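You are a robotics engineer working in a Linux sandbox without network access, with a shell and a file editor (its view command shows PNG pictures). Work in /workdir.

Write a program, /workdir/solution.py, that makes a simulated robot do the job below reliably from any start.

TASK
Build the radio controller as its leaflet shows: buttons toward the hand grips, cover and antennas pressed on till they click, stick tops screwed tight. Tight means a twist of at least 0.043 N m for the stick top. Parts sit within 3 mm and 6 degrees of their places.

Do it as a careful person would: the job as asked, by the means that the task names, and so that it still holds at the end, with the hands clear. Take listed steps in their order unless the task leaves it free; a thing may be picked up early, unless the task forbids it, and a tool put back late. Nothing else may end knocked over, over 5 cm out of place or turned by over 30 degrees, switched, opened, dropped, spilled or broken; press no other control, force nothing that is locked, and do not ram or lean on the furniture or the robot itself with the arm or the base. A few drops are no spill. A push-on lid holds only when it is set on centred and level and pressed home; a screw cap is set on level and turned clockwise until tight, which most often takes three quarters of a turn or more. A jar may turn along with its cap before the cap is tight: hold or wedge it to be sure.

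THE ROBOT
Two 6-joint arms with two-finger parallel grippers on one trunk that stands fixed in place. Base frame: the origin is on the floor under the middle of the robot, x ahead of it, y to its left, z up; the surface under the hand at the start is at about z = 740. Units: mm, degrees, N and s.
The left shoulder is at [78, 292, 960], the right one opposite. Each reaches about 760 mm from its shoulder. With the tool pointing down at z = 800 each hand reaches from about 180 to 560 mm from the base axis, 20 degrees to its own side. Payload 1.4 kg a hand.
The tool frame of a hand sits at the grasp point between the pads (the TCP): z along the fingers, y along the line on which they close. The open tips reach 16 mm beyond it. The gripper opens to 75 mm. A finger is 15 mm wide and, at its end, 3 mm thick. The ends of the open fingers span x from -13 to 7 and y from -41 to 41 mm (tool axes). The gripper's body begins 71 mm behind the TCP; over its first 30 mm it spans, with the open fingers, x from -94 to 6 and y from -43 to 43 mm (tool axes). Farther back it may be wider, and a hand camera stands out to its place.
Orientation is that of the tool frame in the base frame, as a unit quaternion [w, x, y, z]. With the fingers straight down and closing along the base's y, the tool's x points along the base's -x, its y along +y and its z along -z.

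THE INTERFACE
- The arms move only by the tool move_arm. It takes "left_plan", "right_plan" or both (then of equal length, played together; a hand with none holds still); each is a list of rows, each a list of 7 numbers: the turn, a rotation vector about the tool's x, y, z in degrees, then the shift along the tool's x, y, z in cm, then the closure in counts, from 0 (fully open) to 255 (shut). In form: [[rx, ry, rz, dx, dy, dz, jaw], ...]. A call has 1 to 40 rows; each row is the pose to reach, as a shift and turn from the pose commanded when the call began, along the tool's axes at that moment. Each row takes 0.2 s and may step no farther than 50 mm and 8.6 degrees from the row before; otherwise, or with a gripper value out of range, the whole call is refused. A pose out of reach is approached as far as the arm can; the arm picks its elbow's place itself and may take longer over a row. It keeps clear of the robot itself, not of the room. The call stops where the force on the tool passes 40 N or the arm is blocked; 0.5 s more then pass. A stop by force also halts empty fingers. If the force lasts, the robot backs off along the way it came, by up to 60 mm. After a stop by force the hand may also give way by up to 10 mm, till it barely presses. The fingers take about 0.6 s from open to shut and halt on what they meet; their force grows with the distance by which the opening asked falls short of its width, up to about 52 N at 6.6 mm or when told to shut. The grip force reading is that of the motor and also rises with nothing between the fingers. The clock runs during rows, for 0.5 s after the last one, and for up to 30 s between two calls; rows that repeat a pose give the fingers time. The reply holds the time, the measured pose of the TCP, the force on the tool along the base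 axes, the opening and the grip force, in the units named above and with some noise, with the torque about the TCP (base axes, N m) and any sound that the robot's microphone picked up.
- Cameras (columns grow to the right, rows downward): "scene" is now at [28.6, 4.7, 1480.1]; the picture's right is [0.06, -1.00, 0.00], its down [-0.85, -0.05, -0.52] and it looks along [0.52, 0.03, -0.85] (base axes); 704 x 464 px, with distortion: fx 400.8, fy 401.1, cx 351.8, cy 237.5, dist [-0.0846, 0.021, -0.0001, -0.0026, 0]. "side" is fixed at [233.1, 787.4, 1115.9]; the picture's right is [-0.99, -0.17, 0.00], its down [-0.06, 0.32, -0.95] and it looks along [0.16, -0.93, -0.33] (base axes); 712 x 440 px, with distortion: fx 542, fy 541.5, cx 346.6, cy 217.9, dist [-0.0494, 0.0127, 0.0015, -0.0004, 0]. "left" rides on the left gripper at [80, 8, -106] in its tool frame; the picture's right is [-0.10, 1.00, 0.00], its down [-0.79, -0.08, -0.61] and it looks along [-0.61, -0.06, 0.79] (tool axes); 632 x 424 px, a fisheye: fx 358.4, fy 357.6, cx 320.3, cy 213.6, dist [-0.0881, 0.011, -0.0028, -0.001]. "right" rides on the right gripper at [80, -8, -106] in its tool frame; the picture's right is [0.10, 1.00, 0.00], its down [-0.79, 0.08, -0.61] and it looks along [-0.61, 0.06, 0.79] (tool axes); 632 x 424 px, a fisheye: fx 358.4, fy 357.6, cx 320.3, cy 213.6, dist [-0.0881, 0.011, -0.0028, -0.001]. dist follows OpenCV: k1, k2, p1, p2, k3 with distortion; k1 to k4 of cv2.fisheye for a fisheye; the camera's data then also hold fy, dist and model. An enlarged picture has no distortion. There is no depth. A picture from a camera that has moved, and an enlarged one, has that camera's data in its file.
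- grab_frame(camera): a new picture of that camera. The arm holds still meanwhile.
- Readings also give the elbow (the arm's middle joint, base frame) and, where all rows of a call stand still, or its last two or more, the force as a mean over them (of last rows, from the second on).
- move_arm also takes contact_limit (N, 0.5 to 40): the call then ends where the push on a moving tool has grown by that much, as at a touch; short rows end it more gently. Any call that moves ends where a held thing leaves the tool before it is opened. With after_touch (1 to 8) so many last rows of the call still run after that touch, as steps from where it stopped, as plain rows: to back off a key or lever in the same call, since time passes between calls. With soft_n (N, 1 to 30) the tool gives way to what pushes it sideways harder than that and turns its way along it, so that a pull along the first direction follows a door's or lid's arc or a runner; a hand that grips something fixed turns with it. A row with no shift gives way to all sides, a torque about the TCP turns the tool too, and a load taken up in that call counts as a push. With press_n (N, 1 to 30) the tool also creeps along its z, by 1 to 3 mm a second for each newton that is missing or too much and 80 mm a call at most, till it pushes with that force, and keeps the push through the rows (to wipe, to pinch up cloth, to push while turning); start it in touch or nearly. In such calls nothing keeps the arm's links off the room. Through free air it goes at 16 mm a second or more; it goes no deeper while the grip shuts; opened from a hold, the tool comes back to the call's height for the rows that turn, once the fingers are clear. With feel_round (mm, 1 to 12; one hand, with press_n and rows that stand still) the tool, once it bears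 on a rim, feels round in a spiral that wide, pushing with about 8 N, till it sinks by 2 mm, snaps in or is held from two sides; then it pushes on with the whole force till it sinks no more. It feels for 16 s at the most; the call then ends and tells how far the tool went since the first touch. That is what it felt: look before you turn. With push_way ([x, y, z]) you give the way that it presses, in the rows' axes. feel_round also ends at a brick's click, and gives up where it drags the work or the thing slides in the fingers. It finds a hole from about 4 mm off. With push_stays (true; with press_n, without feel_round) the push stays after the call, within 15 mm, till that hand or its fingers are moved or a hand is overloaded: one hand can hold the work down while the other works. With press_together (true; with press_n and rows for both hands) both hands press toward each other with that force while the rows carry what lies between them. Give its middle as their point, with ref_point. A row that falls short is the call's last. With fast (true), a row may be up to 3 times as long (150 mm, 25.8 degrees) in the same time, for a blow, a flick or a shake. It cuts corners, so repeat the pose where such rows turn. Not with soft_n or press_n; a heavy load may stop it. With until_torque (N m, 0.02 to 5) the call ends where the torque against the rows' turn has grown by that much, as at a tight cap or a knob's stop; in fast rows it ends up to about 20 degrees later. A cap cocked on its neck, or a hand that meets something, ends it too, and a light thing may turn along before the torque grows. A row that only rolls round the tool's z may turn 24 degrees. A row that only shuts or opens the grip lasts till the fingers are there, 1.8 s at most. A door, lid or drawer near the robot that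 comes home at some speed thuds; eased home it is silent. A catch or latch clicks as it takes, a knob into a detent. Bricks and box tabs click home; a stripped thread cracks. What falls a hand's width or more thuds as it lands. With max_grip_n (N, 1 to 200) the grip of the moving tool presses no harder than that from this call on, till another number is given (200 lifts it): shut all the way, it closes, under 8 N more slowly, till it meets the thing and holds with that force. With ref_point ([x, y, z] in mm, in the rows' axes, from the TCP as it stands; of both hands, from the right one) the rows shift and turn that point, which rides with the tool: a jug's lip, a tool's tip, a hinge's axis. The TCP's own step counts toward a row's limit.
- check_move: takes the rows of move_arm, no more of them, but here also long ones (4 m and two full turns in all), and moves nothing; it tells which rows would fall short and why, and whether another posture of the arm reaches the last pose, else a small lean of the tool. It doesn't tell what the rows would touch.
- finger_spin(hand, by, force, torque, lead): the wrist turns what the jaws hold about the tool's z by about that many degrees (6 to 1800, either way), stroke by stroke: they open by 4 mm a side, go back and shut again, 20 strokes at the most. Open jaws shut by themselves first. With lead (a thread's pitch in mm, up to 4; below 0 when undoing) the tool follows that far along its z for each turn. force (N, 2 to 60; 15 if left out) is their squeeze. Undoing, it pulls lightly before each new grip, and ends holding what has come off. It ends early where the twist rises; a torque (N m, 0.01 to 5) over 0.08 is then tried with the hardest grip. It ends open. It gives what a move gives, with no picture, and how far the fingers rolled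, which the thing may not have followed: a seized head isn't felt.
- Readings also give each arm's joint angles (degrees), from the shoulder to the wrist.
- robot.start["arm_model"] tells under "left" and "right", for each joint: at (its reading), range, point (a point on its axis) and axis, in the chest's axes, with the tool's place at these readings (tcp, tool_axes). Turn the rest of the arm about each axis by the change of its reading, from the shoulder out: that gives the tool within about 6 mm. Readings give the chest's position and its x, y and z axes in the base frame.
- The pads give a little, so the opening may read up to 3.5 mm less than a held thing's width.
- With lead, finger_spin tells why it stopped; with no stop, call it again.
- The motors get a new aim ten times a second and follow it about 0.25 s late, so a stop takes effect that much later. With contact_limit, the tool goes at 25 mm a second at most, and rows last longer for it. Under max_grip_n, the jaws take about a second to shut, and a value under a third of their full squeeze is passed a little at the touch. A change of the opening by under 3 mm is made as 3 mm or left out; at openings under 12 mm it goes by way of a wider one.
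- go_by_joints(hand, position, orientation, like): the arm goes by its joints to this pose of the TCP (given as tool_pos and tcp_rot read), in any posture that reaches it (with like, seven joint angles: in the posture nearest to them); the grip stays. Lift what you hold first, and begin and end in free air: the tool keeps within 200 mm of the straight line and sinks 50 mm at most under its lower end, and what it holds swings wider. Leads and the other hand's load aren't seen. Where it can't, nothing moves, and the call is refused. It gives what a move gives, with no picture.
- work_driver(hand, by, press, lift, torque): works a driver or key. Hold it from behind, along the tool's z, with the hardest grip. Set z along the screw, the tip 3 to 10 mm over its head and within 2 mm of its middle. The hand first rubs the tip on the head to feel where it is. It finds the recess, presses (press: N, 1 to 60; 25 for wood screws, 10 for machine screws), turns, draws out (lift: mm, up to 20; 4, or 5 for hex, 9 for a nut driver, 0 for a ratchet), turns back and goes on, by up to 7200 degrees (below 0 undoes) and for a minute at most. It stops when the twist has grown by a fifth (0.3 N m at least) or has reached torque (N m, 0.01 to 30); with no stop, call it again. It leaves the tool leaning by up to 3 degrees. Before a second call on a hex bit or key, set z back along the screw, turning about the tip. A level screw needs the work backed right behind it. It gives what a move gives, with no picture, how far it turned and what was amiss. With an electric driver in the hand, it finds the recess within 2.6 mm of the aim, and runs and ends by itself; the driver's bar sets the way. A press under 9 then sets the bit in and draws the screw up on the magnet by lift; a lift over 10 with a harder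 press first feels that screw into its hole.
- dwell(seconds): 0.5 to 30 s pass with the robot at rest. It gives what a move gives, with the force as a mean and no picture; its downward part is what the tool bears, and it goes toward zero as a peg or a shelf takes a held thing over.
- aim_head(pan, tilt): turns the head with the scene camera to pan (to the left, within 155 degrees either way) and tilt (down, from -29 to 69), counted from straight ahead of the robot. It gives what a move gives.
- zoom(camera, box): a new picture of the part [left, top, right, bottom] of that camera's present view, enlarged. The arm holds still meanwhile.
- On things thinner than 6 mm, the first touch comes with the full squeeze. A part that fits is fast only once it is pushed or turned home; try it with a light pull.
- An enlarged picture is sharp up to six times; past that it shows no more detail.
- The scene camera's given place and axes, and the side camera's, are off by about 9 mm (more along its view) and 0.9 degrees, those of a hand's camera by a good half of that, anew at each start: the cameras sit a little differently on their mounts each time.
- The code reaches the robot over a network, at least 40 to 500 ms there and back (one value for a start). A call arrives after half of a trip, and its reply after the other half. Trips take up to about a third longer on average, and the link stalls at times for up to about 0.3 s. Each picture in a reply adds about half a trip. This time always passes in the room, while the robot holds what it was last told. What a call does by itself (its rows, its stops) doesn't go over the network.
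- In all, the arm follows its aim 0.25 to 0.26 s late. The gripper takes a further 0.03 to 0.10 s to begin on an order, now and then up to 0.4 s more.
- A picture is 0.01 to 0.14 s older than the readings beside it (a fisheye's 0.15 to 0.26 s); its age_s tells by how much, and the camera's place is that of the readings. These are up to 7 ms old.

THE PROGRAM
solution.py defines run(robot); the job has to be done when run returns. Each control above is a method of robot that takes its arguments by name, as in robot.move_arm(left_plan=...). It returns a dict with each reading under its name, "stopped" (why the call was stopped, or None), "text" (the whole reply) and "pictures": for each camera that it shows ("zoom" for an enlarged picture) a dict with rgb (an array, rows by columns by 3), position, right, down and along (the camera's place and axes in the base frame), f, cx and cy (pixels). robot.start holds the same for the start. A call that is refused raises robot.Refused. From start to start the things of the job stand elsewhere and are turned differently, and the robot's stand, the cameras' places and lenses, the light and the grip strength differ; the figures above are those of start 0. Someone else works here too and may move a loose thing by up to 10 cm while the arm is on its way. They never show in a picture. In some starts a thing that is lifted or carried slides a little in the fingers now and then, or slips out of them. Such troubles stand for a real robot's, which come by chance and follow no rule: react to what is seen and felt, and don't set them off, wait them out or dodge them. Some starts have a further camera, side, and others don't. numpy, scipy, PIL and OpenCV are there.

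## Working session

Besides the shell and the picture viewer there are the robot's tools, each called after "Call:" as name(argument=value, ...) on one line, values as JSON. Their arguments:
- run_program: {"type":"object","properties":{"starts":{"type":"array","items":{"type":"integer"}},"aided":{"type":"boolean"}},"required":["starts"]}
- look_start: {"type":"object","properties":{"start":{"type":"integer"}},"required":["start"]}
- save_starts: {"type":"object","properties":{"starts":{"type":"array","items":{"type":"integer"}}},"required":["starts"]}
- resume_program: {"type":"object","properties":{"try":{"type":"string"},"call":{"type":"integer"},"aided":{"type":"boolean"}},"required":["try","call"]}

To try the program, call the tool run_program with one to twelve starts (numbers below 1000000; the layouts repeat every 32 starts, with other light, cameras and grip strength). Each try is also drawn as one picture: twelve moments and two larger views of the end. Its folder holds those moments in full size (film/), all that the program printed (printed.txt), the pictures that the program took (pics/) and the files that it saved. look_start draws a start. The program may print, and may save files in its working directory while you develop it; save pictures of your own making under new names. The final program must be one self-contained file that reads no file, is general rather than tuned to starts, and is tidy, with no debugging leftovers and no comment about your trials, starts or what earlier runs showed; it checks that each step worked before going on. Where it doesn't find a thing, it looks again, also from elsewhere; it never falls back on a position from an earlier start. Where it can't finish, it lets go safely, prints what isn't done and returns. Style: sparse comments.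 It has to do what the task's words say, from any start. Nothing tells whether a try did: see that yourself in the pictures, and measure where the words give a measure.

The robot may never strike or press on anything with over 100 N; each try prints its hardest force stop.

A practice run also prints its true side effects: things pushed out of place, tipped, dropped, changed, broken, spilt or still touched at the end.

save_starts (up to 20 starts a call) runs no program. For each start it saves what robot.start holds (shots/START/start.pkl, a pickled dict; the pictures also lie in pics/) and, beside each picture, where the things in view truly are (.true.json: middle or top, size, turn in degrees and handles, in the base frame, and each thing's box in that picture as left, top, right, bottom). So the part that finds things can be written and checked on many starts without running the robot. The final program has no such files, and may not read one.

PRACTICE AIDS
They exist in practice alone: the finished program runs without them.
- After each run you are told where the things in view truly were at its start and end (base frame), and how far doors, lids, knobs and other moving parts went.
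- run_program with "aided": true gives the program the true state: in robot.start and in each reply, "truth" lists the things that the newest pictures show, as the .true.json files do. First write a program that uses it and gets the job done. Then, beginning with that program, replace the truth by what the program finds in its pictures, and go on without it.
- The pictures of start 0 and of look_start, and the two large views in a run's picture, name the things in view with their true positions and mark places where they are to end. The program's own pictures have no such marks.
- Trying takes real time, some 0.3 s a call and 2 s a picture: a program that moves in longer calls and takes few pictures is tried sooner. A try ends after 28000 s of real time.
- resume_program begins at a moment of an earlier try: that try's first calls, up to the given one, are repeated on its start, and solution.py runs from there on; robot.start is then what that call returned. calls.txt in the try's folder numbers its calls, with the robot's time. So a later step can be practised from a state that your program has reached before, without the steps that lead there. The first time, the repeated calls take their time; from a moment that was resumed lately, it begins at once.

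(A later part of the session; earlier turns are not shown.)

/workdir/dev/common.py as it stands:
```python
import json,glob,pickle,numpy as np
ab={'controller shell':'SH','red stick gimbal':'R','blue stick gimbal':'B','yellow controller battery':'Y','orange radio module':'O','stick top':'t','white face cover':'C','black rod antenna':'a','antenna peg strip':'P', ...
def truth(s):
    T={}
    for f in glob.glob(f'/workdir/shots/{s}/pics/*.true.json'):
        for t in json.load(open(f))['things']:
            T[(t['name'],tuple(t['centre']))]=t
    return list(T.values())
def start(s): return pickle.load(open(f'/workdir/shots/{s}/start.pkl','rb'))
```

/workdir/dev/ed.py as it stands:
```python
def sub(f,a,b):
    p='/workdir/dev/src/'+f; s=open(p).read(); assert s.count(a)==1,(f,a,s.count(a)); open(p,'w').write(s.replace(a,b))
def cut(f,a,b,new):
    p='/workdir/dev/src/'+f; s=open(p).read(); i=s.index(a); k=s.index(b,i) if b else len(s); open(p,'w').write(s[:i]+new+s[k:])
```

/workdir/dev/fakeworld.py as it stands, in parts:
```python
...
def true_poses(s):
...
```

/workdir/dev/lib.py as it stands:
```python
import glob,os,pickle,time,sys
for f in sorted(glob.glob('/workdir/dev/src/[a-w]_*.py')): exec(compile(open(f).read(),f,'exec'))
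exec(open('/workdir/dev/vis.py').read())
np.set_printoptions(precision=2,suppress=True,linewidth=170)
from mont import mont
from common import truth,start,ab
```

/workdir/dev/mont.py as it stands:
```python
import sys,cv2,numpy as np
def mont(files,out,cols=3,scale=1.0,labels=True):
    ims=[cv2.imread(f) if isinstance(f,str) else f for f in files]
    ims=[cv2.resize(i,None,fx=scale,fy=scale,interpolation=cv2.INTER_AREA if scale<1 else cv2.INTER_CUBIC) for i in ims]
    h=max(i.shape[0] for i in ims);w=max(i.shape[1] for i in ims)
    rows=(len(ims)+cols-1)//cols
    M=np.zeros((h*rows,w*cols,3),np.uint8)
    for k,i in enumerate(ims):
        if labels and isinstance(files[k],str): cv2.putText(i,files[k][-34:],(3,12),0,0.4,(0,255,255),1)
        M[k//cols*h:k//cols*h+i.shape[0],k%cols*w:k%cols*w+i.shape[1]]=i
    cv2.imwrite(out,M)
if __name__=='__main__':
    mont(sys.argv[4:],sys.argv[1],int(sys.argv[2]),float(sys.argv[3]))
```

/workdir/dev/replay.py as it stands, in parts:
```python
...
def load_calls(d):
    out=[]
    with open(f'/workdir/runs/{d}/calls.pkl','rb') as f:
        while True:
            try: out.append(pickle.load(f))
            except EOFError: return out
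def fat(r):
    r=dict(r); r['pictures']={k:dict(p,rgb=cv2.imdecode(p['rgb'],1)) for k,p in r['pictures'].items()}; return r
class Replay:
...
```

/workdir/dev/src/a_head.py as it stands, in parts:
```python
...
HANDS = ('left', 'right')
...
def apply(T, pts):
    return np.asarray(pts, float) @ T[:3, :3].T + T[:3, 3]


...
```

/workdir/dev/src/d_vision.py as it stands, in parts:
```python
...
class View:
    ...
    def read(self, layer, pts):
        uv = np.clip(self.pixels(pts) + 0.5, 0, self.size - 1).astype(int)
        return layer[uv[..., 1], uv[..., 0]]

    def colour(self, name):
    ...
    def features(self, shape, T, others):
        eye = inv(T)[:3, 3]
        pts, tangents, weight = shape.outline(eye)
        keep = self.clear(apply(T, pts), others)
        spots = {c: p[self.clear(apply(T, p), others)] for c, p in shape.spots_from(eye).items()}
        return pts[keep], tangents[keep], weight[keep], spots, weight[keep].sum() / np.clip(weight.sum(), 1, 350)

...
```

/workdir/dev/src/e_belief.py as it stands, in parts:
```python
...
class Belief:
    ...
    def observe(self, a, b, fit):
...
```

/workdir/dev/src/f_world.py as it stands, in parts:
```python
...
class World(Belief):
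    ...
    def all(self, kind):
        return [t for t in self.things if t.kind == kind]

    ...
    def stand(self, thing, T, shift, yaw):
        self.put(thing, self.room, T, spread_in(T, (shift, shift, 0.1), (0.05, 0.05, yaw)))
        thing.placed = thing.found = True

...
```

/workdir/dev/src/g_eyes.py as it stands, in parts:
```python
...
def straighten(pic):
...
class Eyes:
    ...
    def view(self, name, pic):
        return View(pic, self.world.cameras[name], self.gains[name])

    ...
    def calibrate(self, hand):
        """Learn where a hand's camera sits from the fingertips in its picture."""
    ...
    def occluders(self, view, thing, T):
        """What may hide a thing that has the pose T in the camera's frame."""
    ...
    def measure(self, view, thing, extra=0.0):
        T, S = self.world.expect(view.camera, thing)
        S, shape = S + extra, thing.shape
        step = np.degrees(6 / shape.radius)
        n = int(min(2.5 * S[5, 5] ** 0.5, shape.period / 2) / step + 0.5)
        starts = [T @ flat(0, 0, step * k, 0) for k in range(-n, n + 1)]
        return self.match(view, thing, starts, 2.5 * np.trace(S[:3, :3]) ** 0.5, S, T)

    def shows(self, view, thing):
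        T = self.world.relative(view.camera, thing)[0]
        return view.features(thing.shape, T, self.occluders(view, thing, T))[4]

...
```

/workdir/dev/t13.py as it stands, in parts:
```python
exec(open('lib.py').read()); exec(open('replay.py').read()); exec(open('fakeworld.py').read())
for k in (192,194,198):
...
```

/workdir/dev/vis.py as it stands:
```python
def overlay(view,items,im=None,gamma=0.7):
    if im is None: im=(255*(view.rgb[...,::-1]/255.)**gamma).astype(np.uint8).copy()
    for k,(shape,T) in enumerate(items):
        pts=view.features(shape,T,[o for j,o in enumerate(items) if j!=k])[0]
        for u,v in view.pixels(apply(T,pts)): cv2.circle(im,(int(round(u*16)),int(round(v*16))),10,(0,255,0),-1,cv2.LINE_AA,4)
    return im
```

Call:
run_program(starts=[31,15,0], aided=true)

```text
start 31: the program ran to its end; ended at 786 s after 457 calls; force stops 0; side effects: none; picture: runs/016_start31/film.png
truly, at the start (base frame, mm): controller shell middle [471.0, -177.0, 752.0], turned 98.0 degrees; red stick gimbal middle [300.0, -49.0, 762.0], turned 8.0 degrees; blue stick gimbal middle [447.0, 36.0, 762.0], turned -70.0 degrees; yellow controller battery middle [295.0, -336.0, 750.0], turned -42.0 degrees; orange radio module middle [235.0, -236.0, 753.0], turned 105.0 degrees; stick top middle [238.0, -57.0, 749.0], turned 84.0 degrees; stick top middle [427.0, -455.0, 749.0], turned 142.0 degrees; white face cover middle [324.0, -209.0, 747.0], turned 91.0 degrees; black rod antenna middle [444.0, -326.0, 790.0], turned -121.0 degrees; black rod antenna middle [417.0, -372.0, 790.0], turned -121.0 degrees; antenna peg strip middle [430.0, -349.0, 748.0], turned -121.0 degrees; radio controller leaflet middle [688.0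, -89.0, 873.0], turned -94.0 degrees; brass thumb nut middle [538.0, 260.0, 746.0], turned -90.0 degrees
truly, at the end (base frame, mm): controller shell middle [470.0, -178.0, 752.0], turned 97.0 degrees; red stick gimbal middle [472.0, -224.0, 767.0], turned 96.0 degrees; blue stick gimbal middle [461.0, -132.0, 767.0], turned 95.0 degrees; yellow controller battery middle [467.0, -178.0, 755.0], turned -83.0 degrees; orange radio module middle [424.0, -183.0, 758.0], turned 97.0 degrees; stick top middle [461.0, -132.0, 790.0], turned 105.0 degrees; stick top middle [472.0, -224.0, 790.0], turned 177.0 degrees; white face cover middle [467.0, -178.0, 763.0], turned 97.0 degrees; black rod antenna middle [430.0, -237.0, 798.0], turned -24.0 degrees; black rod antenna middle [418.0, -129.0, 798.0], turned -24.0 degrees; antenna peg strip middle [430.0, -349.0, 748.0], turned -121.0 degrees; brass thumb nut middle [538.0, 260.0, 746.0], turned -90.0 degrees; orange cell grid middle [548.0, 385.0, 744.0], turned -90.0 degrees; brass thumb nut middle [603.0, 260.0, 746.0], turned -90.0 degrees
battery: things have been moved
top of the red stick: the top is not where it was
top of the red stick: the top is not where it was
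top of the blue stick: the top is not where it was
The controller is built.

start 15: the program ran to its end; ended at 108 s after 167 calls; force stops 0; side effects: none; picture: runs/016_start15/film.png
truly, at the start (base frame, mm): controller shell middle [391.0, 100.0, 752.0], turned -38.0 degrees; red stick gimbal middle [363.0, 323.0, 762.0], turned -4.0 degrees; blue stick gimbal middle [293.0, 224.0, 762.0], turned 145.0 degrees; yellow controller battery middle [443.0, -144.0, 750.0], turned -138.0 degrees; orange radio module middle [636.0, 69.0, 753.0], turned 17.0 degrees; stick top middle [538.0, 45.0, 749.0], turned 135.0 degrees; stick top middle [562.0, -130.0, 749.0], turned -116.0 degrees; white face cover middle [308.0, -24.0, 747.0], turned -49.0 degrees; black rod antenna middle [492.0, -28.0, 790.0], turned -68.0 degrees; black rod antenna middle [512.0, -78.0, 790.0], turned -68.0 degrees; antenna peg strip middle [502.0, -53.0, 748.0], turned -68.0 degrees; radio controller leaflet middle [606.0, 315.0, 873.0], turned -45.0 degrees; brass thumb nut middle [197.0, 494.0, 746.0], turned -45.0 degrees
truly, at the end (base frame, mm): controller shell middle [391.0, 100.0, 752.0], turned -38.0 degrees; red stick gimbal middle [356.0, 131.0, 767.0], turned 52.0 degrees; blue stick gimbal middle [293.0, 224.0, 762.0], turned 145.0 degrees; yellow controller battery middle [443.0, -144.0, 750.0], turned -138.0 degrees; orange radio module middle [636.0, 69.0, 753.0], turned 17.0 degrees; stick top middle [538.0, 45.0, 749.0], turned 135.0 degrees; stick top middle [562.0, -130.0, 749.0], turned -116.0 degrees; white face cover middle [308.0, -24.0, 747.0], turned -49.0 degrees; black rod antenna middle [492.0, -28.0, 790.0], turned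 -68.0 degrees; black rod antenna middle [512.0, -78.0, 790.0], turned -68.0 degrees; brass thumb nut middle [197.0, 494.0, 746.0], turned -45.0 degrees; brass thumb nut middle [243.0, 540.0, 746.0], turned -45.0 degrees; red dust cap middle [296.0, 593.0, 747.0], turned -45.0 degrees; orange cell grid middle [115.0, 589.0, 744.0], turned -45.0 degrees; radio controller leaflet middle [606.0, 315.0, 873.0], turned -45.0 degrees; antenna peg strip middle [502.0, -53.0, 748.0], turned -68.0 degrees
red gimbal: the shell is not where it was
Stopped: the red is not to be seen
Not done: red gimbal, blue gimbal, battery, radio module, cover, top of the red stick, top of the blue stick, antenna by the red stick, antenna by the blue stick

start 0: the program ran to its end; ended at 420 s after 342 calls; force stops 0; side effects: none; picture: runs/016_start0/film.png
truly, at the start (base frame, mm): controller shell middle [408.0, 98.0, 752.0], turned -43.0 degrees; red stick gimbal middle [551.0, 103.0, 762.0], turned -38.0 degrees; blue stick gimbal middle [468.0, 183.0, 762.0], turned -127.0 degrees; yellow controller battery middle [575.0, -44.0, 750.0], turned -7.0 degrees; orange radio module middle [612.0, -120.0, 753.0], turned 82.0 degrees; stick top middle [521.0, -103.0, 749.0], turned 122.0 degrees; stick top middle [280.0, 57.0, 749.0], turned -152.0 degrees; white face cover middle [401.0, -92.0, 747.0], turned -47.0 degrees; black rod antenna middle [613.0, 14.0, 790.0], turned -36.0 degrees; black rod antenna middle [657.0, -18.0, 790.0], turned -36.0 degrees; radio controller leaflet middle [599.0, 308.0, 873.0], turned -52.0 degrees; brass thumb nut middle [232.0, 458.0, 746.0], turned -45.0 degrees; brass thumb nut middle [278.0, 504.0, 746.0], turned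 -45.0 degrees; antenna peg strip middle [635.0, -2.0, 748.0], turned -36.0 degrees
truly, at the end (base frame, mm): controller shell middle [408.0, 98.0, 752.0], turned -43.0 degrees; red stick gimbal middle [376.0, 132.0, 767.0], turned -43.0 degrees; blue stick gimbal middle [443.0, 69.0, 767.0], turned 47.0 degrees; orange radio module middle [439.0, 132.0, 758.0], turned 137.0 degrees; stick top middle [521.0, -103.0, 749.0], turned 122.0 degrees; stick top middle [376.0, 132.0, 794.0], turned 150.0 degrees; white face cover middle [410.0, 101.0, 763.0], turned -43.0 degrees; black rod antenna middle [613.0, 14.0, 790.0], turned -36.0 degrees; black rod antenna middle [657.0, -18.0, 790.0], turned -36.0 degrees; brass thumb nut middle [232.0, 458.0, 746.0], turned -45.0 degrees; brass thumb nut middle [278.0, 504.0, 746.0], turned -45.0 degrees; red dust cap middle [331.0, 557.0, 747.0], turned -45.0 degrees; orange cell grid middle [151.0, 554.0, 744.0], turned -45.0 degrees; radio controller leaflet middle [599.0, 308.0, 873.0], turned -52.0 degrees; blue contact board middle [228.0, 631.0, 744.0], turned -45.0 degrees; grey pack lid middle [292.0, 695.0, 748.0], turned -45.0 degrees
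red gimbal: things have been moved
cover: the cover is not where it was
top of the red stick: the top of the red stick is not in its seat
Stopped: the top is not to be seen
Not done: top of the red stick, top of the blue stick, antenna by the red stick, antenna by the blue stick
```

```bash
cd /workdir; for d in runs/016*; do echo $d; grep "PLAN\|TROUBLE\|RESULT\|STROKES\|NOTE\|Error" $d/log.txt | grep -v "as a mean" | cut -c1-140; done
```

```text
runs/016_start0
[40] PLAN red left 0 40 True 0.2283350649415405 0.8668069254557373
[46] TROUBLE things have been moved
[54] PLAN red left 23 40 True 0.3825467101623635 1.299297075070928
[84] RESULT red [-0.18  0.1  -0.15  0.04  0.07  0.35]
[84] PLAN blue left 0 40 True 0.11666666666666667 0.8668069254556969
[111] RESULT blue [-0.21 -0.3   0.13 -0.14  0.21 -0.  ]
[111] PLAN battery left 36 46 True 0.9150845662954434 2.580070901314356
[138] RESULT battery [ 0.43  0.21 -0.04 -0.01 -0.61  0.12]
[138] PLAN module right 41 44 True 0.9823926378114148 2.686034194130321
[167] RESULT module [-0.16  0.51 -0.07 -1.37 -0.   -0.24]
[167] PLAN cover left 30 58 True 0.5144962641561078 1.7152936875316351
[174] TROUBLE the cover is not where it was
[178] PLAN cover right 0 58 False 0.06333333333333334 0.06333333333333334
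[197] PLAN cover left 0 58 True 0.06333333333333334 0.568844107538372
[224] NOTE move_arm ['heard: snap']
[228] RESULT cover [ 0.06  0.14  0.04  0.21 -0.28  0.19]
[228] PLAN top left 0 15 True 0.07185185196011357 0.07401445475952768
[255] RESULT top [-0.  0.  0. -0. -0. -0.]
[255] TROUBLE the top of the red stick is not in its seat
runs/016_start15
[63] PLAN red left 0 40 True 0.11666666666666667 0.8668069254557373
[90] TROUBLE the shell is not where it was
runs/016_start31
[38] PLAN red right 0 40 True 0.11666666666666667 0.8668069254557775
[64] RESULT red [-0.11  0.18  0.24 -0.05  0.23 -0.04]
[64] PLAN blue right 0 40 True 0.11666666666666667 0.8668069254557373
[91] RESULT blue [ 0.12  0.11  0.    0.03  0.09 -0.08]
[91] PLAN battery right 0 46 True 0.11144444444444446 0.9347199571397827
[95] TROUBLE things have been moved
[97] PLAN battery right 0 30 True 0.11144444524049124 0.9347199571397398
[122] RESULT battery [ 0.1  -0.1   0.36 -0.29  0.06  0.15]
[122] PLAN module right -12 44 True 0.21855688487393177 0.3318250547740435
[156] RESULT module [ 0.08  0.42  0.31  0.55 -0.07  0.04]
[156] PLAN cover right 0 58 True 0.06333333333333334 0.9768153090188257
[182] NOTE move_arm ['heard: snap']
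[186] RESULT cover [ 0.14  0.07 -0.18  0.15  0.09 -0.04]
[186] PLAN top right -12 15 True 0.555429828509403 0.16096434732811565
[192] TROUBLE the top is not where it was
[200] PLAN top right -12 15 True 1.154512263940381 0.16096434732811513
[211] TROUBLE the top is not where it was
[212] PLAN top right -12 15 True 0 0.16096742635468425
[229] RESULT top [-0.09  0.02 -0.56 -0.37 -0.83 -0.  ]
[229] STROKES right 0 210 1.0001063314246836
[298] PLAN top right -12 15 True 0.14717386030899 0.1609643473281153
[325] RESULT top [ 0.06  0.45  1.13  0.3  -0.63 -0.  ]
[325] STROKES right 0 210 1.0005685610322115
[332] TROUBLE the top is not where it was
[334] STROKES right 16 210 1.1981904579927662
[403] PLAN antenna right 0 13.5 True 0.2851851851851852 0.2851851851851852
[427] NOTE move_arm ['heard: snap']
[431] RESULT antenna [-0.13 -0.33  0.88 -0.16 -0.39 -0.  ]
[431] PLAN antenna right 0 13.5 True 0.2851851851851852 0.2851851851851852
[452] NOTE move_arm ['heard: snap']
[456] RESULT antenna [ 0.24  0.    0.34  0.06 -0.38  0.  ]
```

```bash
cd /workdir
ls -l --time-style=full-iso runs/016*/log.txt runs/016*/film.png | awk '{print $7,$9}'; f(){ awk -F'[][]' -v a=$2 -v b=$3 '$2>=a && $2<=b' runs/$1/log.txt | grep -v "as a mean" | cut -c1-130; echo; }; f 016_start0 41 54; f 016_start0 170 177; f 016_start0 251 255; f 016_start15 86 90; grep "scan" runs/016_start15/log.txt | head -12
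```

```text
00:00:00.000000000 runs/016_start0/film.png
09:58:36.827587402 runs/016_start0/log.txt
00:00:00.000000000 runs/016_start15/film.png
09:50:25.655566685 runs/016_start15/log.txt
00:00:00.000000000 runs/016_start31/film.png
10:09:45.475615604 runs/016_start31/log.txt
[44] match    red n1 r15 e0.05 c0.00 seen1.00 0.1s
[44] match    red n3 r23 e0.04 c0.00 seen1.00 0.1s
[44] track red none [551.26 102.73 740.  ] yaw -127.8 lean 0.0 0.1s
[45] match    strip n1 r18 e0.80 c0.17 seen0.89 0.1s
[45] match    strip n5 r25 e0.80 c0.17 seen0.89 0.0s
[45] track strip none [634.81  -2.19 739.99] yaw 143.8 lean 0.0 0.1s
[46] match    red n6 r13 e0.09 c0.20 seen0.82 0.1s
[46] identify red False [551.26 102.73 740.  ] yaw -127.8 lean 0.0 0.1s
[46] scan left missing ['red', 'strip'] leaflet 1.49 0.5s
[46] TROUBLE things have been moved
[50] track antenna e0.92 c0.86 seen0.92 [657.14 -18.12 748.  ] yaw 0.0 lean 0.0 0.0s
[51] match    red n6 r13 e0.90 c0.73 seen1.00 0.1s
[51] identify red True [521.58   7.28 740.  ] yaw 61.0 lean 0.0 0.1s
[52] match    strip n14 r17 e0.33 c0.77 seen1.00 0.1s
[52] identify strip False [634.78  -2.19 739.99] yaw 143.8 lean 0.0 0.1s
[53] match    strip n14 r17 e0.30 c1.00 seen0.10 0.1s
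[53] identify strip False [634.78  -2.19 739.99] yaw 143.8 lean 0.0 0.1s
[54] match    strip n14 r17 e0.39 c0.27 seen1.00 0.1s
[54] identify strip False [634.78  -2.19 739.99] yaw 143.8 lean 0.0 0.1s
[54] scan scene missing ['strip'] leaflet 1.49 0.7s
[54] PLAN red left 23 40 True 0.3825467101623635 1.299297075070928

[171] track cover e0.92 c0.45 seen1.29 [403.51 -92.03 740.  ] yaw -47.1 lean 0.0 0.1s
[171] scan left missing [] leaflet 1.49 0.2s
[172] track cover e0.91 c0.45 seen1.29 [403.52 -91.95 740.  ] yaw -47.0 lean 0.0 0.1s
[174] match    cover n3 r6 e0.90 c0.26 seen1.31 0.1s
[174] match    cover n7 r19 e0.90 c0.26 seen1.31 0.1s
[174] track cover none [403.52 -91.95 740.  ] yaw -47.0 lean 0.0 0.2s
[174] TROUBLE the cover is not where it was

[251] press 4 [ 0.1 -0.9  2.7] [377.85 135.24 784.34]
[255] track shell e0.88 c1.00 seen0.41 [412.28 104.08 740.05] yaw -43.2 lean 0.0 0.1s
[255] track cover e0.93 c0.86 seen0.94 [412.36 103.85 756.34] yaw -43.2 lean 0.2 0.0s
[255] match    red n3 r1 e0.55 c1.00 seen0.16 0.0s
[255] match    red n5 r18 e0.61 c1.00 seen0.16 0.1s
[255] track red none [377.89 135.31 744.95] yaw -43.5 lean 0.1 0.1s
[255] match    blue n1 r1 none 0.0s
[255] match    blue n3 r18 none 0.0s
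[255] track blue none [445.88  72.42 744.8 ] yaw 46.8 lean 0.5 0.0s
[255] match    battery n1 r1 none 0.0s
[255] match    battery n3 r18 none 0.0s
[255] track battery none [412.69 104.1  745.03] yaw -43.1 lean 0.4 0.0s
[255] track module e0.96 c1.00 seen0.65 [441.37 134.71 745.21] yaw -43.3 lean 0.6 0.0s
[255] match    top n1 r7 e0.77 c0.05 seen1.00 0.0s
[255] match    top n1 r19 e0.24 c1.00 seen0.95 0.0s
[255] track top none [377.94 135.32 785.35] yaw -133.5 lean 0.1 0.0s
[255] RESULT top [-0.  0.  0. -0. -0. -0.]
[255] TROUBLE the top of the red stick is not in its seat

[86] press 4 [-0.6  1.1  4.5] [356.41 130.05 745.09]
[90] match    shell n3 r7 e0.88 c0.21 seen0.97 0.1s
[90] match    shell n9 r19 e0.88 c0.20 seen0.97 0.1s
[90] track shell none [393.38 102.   740.03] yaw -37.5 lean 0.0 0.2s
[90] track red e0.92 c1.00 seen0.89 [356.81 130.37 745.41] yaw -37.6 lean 0.2 0.0s
[90] TROUBLE the shell is not where it was

[13] scan scene missing ['red', 'module'] leaflet 1.26 2.0s
[17] scan left missing ['red', 'module'] leaflet 1.26 0.6s
[22] scan right missing ['module'] leaflet 1.26 0.8s
[29] scan scene missing ['red', 'module'] leaflet 1.27 0.9s
[34] scan right missing ['module'] leaflet 1.27 0.5s
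[38] scan left missing ['blue', 'module'] leaflet 1.27 0.5s
[43] scan side missing ['blue', 'battery'] leaflet 1.27 0.9s
[48] scan scene missing ['red', 'module'] leaflet 1.27 0.5s
[51] scan right missing ['module'] leaflet 1.27 0.3s
[53] scan left missing ['blue', 'module'] leaflet 1.27 0.2s
[56] scan side missing ['blue', 'battery'] leaflet 1.27 0.4s
[63] scan right missing [] leaflet 1.27 0.5s
```

```bash
cd /workdir; f(){ awk -F'[][]' -v a=$2 -v b=$3 '$2>=a && $2<=b' runs/$1/log.txt | grep -v "as a mean" | cut -c1-130; echo; }; f 016_start31 92 96; f 016_start31 188 192;  f 016_start31 207 211; f 016_start31 328 332; grep "stroke \|press" runs/016_start31/log.txt | tail -34 | cut -c1-80
```

```text
[94] match    cover n1 r7 e0.06 c0.11 seen1.41 0.1s
[94] match    cover n7 r19 e0.19 c0.17 seen1.35 0.1s
[94] track cover none [ 323.54 -209.63  740.06] yaw 90.9 lean 0.0 0.2s
[95] match    cover n39 r22 e0.85 c1.00 seen1.19 0.4s
[95] identify cover True [ 368.73 -274.66  739.99] yaw 90.7 lean 0.0 0.4s
[95] scan right missing [] leaflet 1.36 0.8s
[95] TROUBLE things have been moved

[189] track top e0.72 c0.82 seen1.00 [ 424.86 -456.41  739.99] yaw 15.0 lean 0.0 0.1s
[189] scan right missing [] leaflet 1.36 0.2s
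[190] track top e0.72 c0.87 seen1.00 [ 424.83 -456.42  739.99] yaw 15.0 lean 0.0 0.1s
[192] match    top n1 r6 e0.70 c0.29 seen1.00 0.1s
[192] match    top n1 r19 e0.70 c0.29 seen1.00 0.0s
[192] track top none [ 424.83 -456.42  739.99] yaw 15.0 lean 0.0 0.1s
[192] TROUBLE the top is not where it was

[208] track top e0.71 c0.38 seen1.00 [ 424.08 -457.16  739.99] yaw 15.0 lean 0.0 0.1s
[208] before grip [-0.23  0.02 -0.76 -0.01 -0.02 -0.04]
[208] before grip [-0.23  0.02 -0.76 -0.01 -0.02 -0.04]
[211] match    top n1 r4 e0.67 c0.00 seen0.42 0.1s
[211] match    top n1 r12 e0.67 c0.00 seen0.42 0.0s
[211] track top none [ 424.   -457.18  761.66] yaw 15.0 lean 0.1 0.1s
[211] TROUBLE the top is not where it was

[328] track top e0.73 c0.96 seen1.00 [ 461.37 -131.26  785.74] yaw 120.0 lean 0.2 0.1s
[330] track top e0.72 c0.79 seen1.00 [ 462.11 -132.04  785.69] yaw 120.0 lean 0.1 0.1s
[332] match    top n1 r3 e0.71 c0.17 seen1.00 0.1s
[332] match    top n1 r18 e0.22 c1.00 seen1.00 0.0s
[332] track top none [ 462.11 -132.04  785.69] yaw 120.0 lean 0.1 0.1s
[332] TROUBLE the top is not where it was

[87] press 4 [0.5 0.4 5.8] [ 461.65 -131.03  743.45]
[118] press 4 [-0.4  0.2  4.2] [ 467.98 -178.35  744.21]
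[152] press 4 [1.4 0.8 4.7] [ 425.11 -184.3   743.87]
[180] press 8 [-1.6 -0.3  9.4] [ 467.8  -178.42  754.56]
[181] press 16 [-0.9 -0.3 16.5] [ 466.95 -177.97  752.54]
[182] press 22 [ 0.8  0.  22.9] [ 465.99 -176.49  750.34]
[225] press 4 [3.4 2.  6.6] [ 474.44 -223.9   783.54]
[240] stroke 210 0.042 2.74 [ 2.7  0.4 -0.2]
[246] stroke 420 0.047 2.75 [ 0.5  0.  -0.3]
[251] stroke 630 0.034 2.34 [ 1.7  0.8 -0.7]
[257] stroke 840 0.024 1.87 [0.7 0.3 0. ]
[262] stroke 1050 0.006 1.47 [ 0.  -1.3  0.3]
[268] stroke 1260 0.004 1.08 [ 0.3 -0.2 -1.8]
[273] stroke 1470 0.035 0.67 [ 1.7  0.  -0.8]
[279] stroke 1680 0.027 0.35 [ 1.9 -0.9 -0.6]
[284] stroke 1890 0.005 0.0 [ 1.8 -0.5 -0.2]
[290] stroke 2100 0.049 -0.38 [ 2.6 -0.7 -0.7]
[296] stroke 2310 0.126 -0.44 [-0.4  0.1 -0.5]
[321] press 4 [-6.4 -1.   4.7] [ 459.86 -131.61  783.46]
[345] stroke 210 0.006 3.93 [0.6 0.1 0.1]
[351] stroke 420 0.037 3.61 [-0.8  0.5  0.4]
[356] stroke 630 0.047 3.2 [ 0.3 -0.3  1.2]
[362] stroke 840 0.037 2.9 [1.  1.1 0. ]
[367] stroke 1050 0.037 2.49 [-2.5 -1.5  0.5]
[373] stroke 1260 0.042 1.96 [-1.9 -0.8  0. ]
[378] stroke 1470 0.046 1.56 [-0.8  0.  -0.8]
[384] stroke 1680 0.025 1.18 [-2.1  0.2  0.2]
[389] stroke 1890 0.026 0.77 [0.1 0.3 0.9]
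[395] stroke 2100 0.059 0.4 [ 0.2  1.2 -0.1]
[401] stroke 2310 0.146 0.18 [0.1 0.2 1.1]
[426] press 8 [-1.5 -1.4  9.5] [ 429.14 -236.35  755.35]
[427] press 16 [ 1.4  1.4 17.3] [ 428.48 -236.25  752.71]
[451] press 8 [-0.2  0.7  9.8] [ 417.58 -128.92  755.6 ]
[452] press 16 [-1.   0.8 18.2] [ 416.72 -128.05  753.17]
```

```bash
cd /workdir/dev; cat > show.py <<'EOF'
# show.py out.png run:call ...  : pictures of those calls, side by side
exec(open('lib.py').read()); exec(open('replay.py').read())
ims=[]; C={}
for a in sys.argv[2:]:
    d,ks=a.split(':'); C.setdefault(d,load_calls(d))
    for k in ks.split(','):
        p=list(fat(C[d][int(k)][2])['pictures'].values())[0]; im=p['rgb'][...,::-1]; s=400/max(im.shape); im=cv2.resize(im,None,fx=s,fy=s,interpolation=cv2.INTER_AREA)
        o=np.zeros((400,400,3),np.uint8); o[:im.shape[0],:im.shape[1]]=im; cv2.putText(o,f'{d}:{k}',(3,14),0,0.45,(0,255,255)); ims.append(o)
n=min(4,len(ims)); ims+=[0*ims[0]]*(-len(ims)%n)
cv2.imwrite('/workdir/view/'+sys.argv[1],np.vstack([np.hstack(ims[i:i+n]) for i in range(0,len(ims),n)]))
EOF
python3 show.py a16.png 016_start0:45,174,255 016_start15:90 016_start31:192,211,332 016_start15:27; cd ..; f(){ awk -F'[][]' -v a=$2 -v b=$3 '$2>=a && $2<=b' runs/$1/log.txt | grep -v "as a mean" | cut -c1-130; echo; }; f 016_start15 24 43
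```

```text
[24] calibrate left True [  81.99    6.94 -109.92] 0.1s
[25] calibrate right True [  80.49  -10.13 -110.06] 0.1s
[27] track shell e0.91 c1.00 seen2.14 [393.28 102.46 740.02] yaw -37.6 lean 0.0 0.1s
[28] track cover e0.96 c1.00 seen1.41 [308.79 -24.11 739.97] yaw -48.9 lean 0.0 0.0s
[29] match    red n1 r2 e0.90 c0.33 seen1.00 0.0s
[29] match    red n3 r18 e0.90 c0.33 seen1.00 0.1s
[29] track red none [363.29 323.   740.  ] yaw 85.9 lean 0.0 0.1s
[29] match    leaflet n15 r44 e0.47 c0.94 seen0.82 0.2s
[29] match    leaflet n27 r47 e0.60 c0.93 seen0.80 0.3s
[29] track leaflet e0.60 c0.93 seen0.80 [536.05 247.23 740.03] yaw -44.9 lean 1.4 0.5s
[29] scan scene missing ['red', 'module'] leaflet 1.27 0.9s
[31] track shell e0.91 c1.00 seen1.81 [393.49 102.19 740.03] yaw -37.6 lean 0.0 0.1s
[32] track cover e0.92 c1.00 seen1.38 [309.07 -24.34 739.94] yaw -48.9 lean 0.0 0.0s
[33] match    red n6 r13 e0.79 c0.94 seen1.00 0.1s
[33] identify red True [363.58 322.78 740.  ] yaw 85.9 lean 0.0 0.1s
[34] match    module n12 r11 none 0.0s
[34] identify module False [0. 0. 0.] yaw 0.0 lean 0.0 0.0s
[34] scan right missing ['module'] leaflet 1.27 0.5s
[36] track shell e0.91 c0.99 seen2.10 [393.48 102.19 740.04] yaw -37.6 lean 0.0 0.1s
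[37] track cover e0.95 c0.96 seen1.41 [309.03 -24.42 739.95] yaw -48.9 lean 0.0 0.0s
[38] match    blue n1 r2 e0.93 c0.02 seen1.00 0.0s
[38] match    blue n3 r18 e0.94 c0.02 seen1.00 0.1s
[38] track blue none [293.37 223.89 740.01] yaw 55.1 lean 0.0 0.1s
[38] scan left missing ['blue', 'module'] leaflet 1.27 0.5s
[40] track shell e0.89 c0.99 seen2.08 [393.95 102.42 740.04] yaw -37.5 lean 0.0 0.2s
[41] match    cover n1 r8 e0.52 c0.71 seen1.41 0.1s
[41] match    cover n7 r19 e0.52 c0.71 seen1.41 0.2s
[41] track cover e0.52 c0.71 seen1.41 [309.67 -24.24 739.94] yaw -48.8 lean 0.0 0.2s
[42] match    battery n1 r4 e0.29 c0.20 seen1.00 0.0s
[42] match    battery n3 r18 e0.30 c0.20 seen1.00 0.1s
[42] track battery none [ 444.81 -143.49  740.  ] yaw 42.5 lean 0.0 0.1s
[43] match    module n12 r11 e0.90 c0.97 seen1.00 0.1s
[43] identify module True [635.31  69.22 740.  ] yaw 17.4 lean 0.0 0.1s
[43] scan side missing ['blue', 'battery'] leaflet 1.27 0.9s
```

View /workdir/view/a16.png

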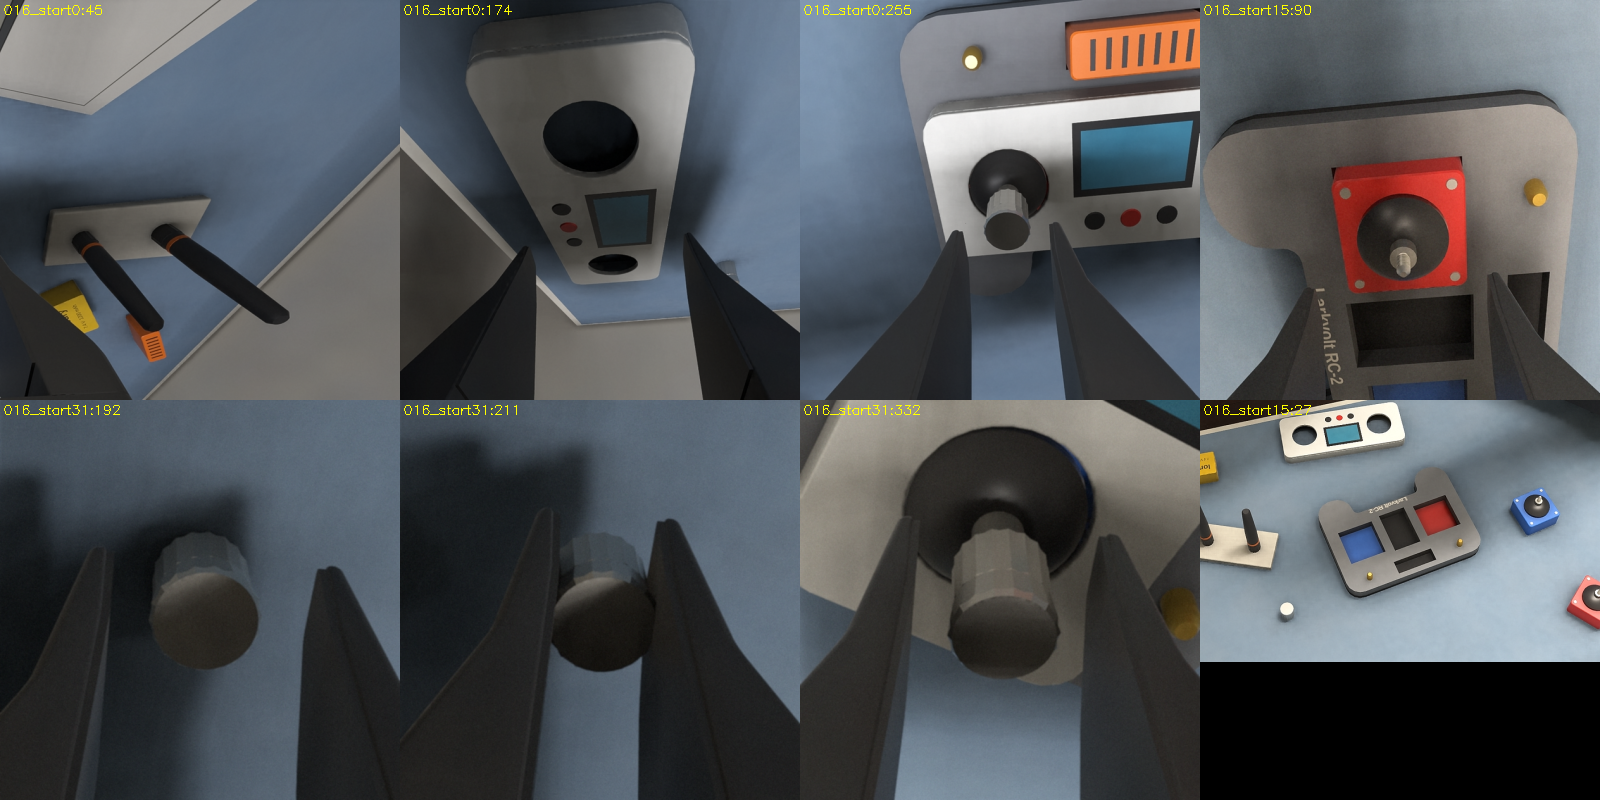

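```bash
cd /workdir/dev; cat > t16.py <<'EOF'
# colour statistics of true things in the saved start pictures
exec(open('lib.py').read()); exec(open('fakeworld.py').read())
import collections
D=collections.defaultdict(list); M=[]
for s in list(range(32))+[32,33,34,35,39,40,52,59,61,64,1000,1001,5002]:
    st=start(s); w=World(st)
    for k,T in true_poses(s): w.stand([t for t in w.all(k) if not t.found][0],T,0.5,0.5)
    class R: start=st
    e=Eyes(R,w)
    for cam,pic in st['pictures'].items():
        v=e.view(cam,straighten(pic)); mat=v.colour('mat')>0.5
        if mat.mean()<0.02: continue
        raw=np.median(v.rgb[mat],0); m=np.median(v.hsv[mat],0); M.append((s,cam,*m,*e.gains[cam]))
        if cam in HANDS:
            e.zoom=lambda *a:v; e.calibrate(cam)
        for t in w.things[:6]:
            if not t.found or e.shows(v,t)<0.6: continue
            f=e.measure(v,t)
            if f is None or f.edges<0.6: continue
            w.observe(v.camera,t,f)
            for c,p in v.features(t.shape,f.T,e.occluders(v,t,f.T))[3].items():
                if len(p)>3:
                    rgb=np.median(v.read(v.rgb,apply(f.T,p)),0)
                    h=lambda g:cv2.cvtColor(np.float32([[rgb*g/255]]),cv2.COLOR_RGB2HSV)[0,0]
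                    g2=np.array([0.71,0.84,1.0])/raw; g2/=g2.mean()
                    D[t.kind+':'+c].append((*h(e.gains[cam]),*h(g2)))
print('mat',np.percentile([m[2:] for m in M],[0,5,50,95,100],axis=0).T)
for k,v in D.items():
    P=np.percentile(v,[0,3,50,97,100],axis=0).T; print(k,len(v)); print('  hue',P[0].round(),P[3].round()); print('  sat',P[1],P[4])
EOF
python3 t16.py
```

```text
mat [[208.41 210.86 213.52 215.16 216.97]
 [  0.18   0.23   0.28   0.3    0.33]
 [  0.39   0.48   0.61   0.72   0.75]
 [  0.89   0.92   0.97   1.01   1.07]
 [  0.97   0.98   0.99   1.01   1.02]
 [  0.96   0.99   1.04   1.1    1.14]]
shell:red 151
  hue [  0.   0.   1. 360. 360.] [  0.   0.   1. 360. 360.]
  sat [0.44 0.56 0.71 0.76 0.78] [0.43 0.55 0.71 0.76 0.77]
shell:blue 148
  hue [217. 218. 220. 223. 224.] [217. 218. 220. 223. 224.]
  sat [0.43 0.53 0.69 0.74 0.76] [0.45 0.53 0.69 0.74 0.75]
cover:white 143
  hue [  0.  21. 211. 310. 348.] [  1.  64. 207. 247. 293.]
  sat [0.   0.   0.02 0.08 0.13] [0.   0.01 0.03 0.12 0.15]
cover:teal 141
  hue [196. 198. 200. 203. 208.] [199. 199. 201. 203. 209.]
  sat [0.08 0.39 0.55 0.59 0.6 ] [0.09 0.39 0.56 0.59 0.6 ]
red:red 109
  hue [  0.   0. 349. 360. 360.] [  0.   0. 353. 360. 360.]
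  sat [0.35 0.41 0.6  0.72 0.74] [0.31 0.39 0.59 0.72 0.74]
battery:yellow 124
  hue [36. 38. 45. 52. 53.] [37. 39. 46. 54. 57.]
  sat [0.32 0.44 0.62 0.76 0.78] [0.31 0.44 0.62 0.75 0.78]
module:orange 44
  hue [ 3. 11. 21. 25. 25.] [ 3. 12. 21. 26. 26.]
  sat [0.37 0.55 0.68 0.77 0.8 ] [0.36 0.55 0.69 0.77 0.8 ]
blue:blue 105
  hue [217. 217. 221. 224. 228.] [217. 218. 221. 224. 229.]
  sat [0.46 0.47 0.63 0.73 0.79] [0.46 0.48 0.64 0.72 0.77]
```

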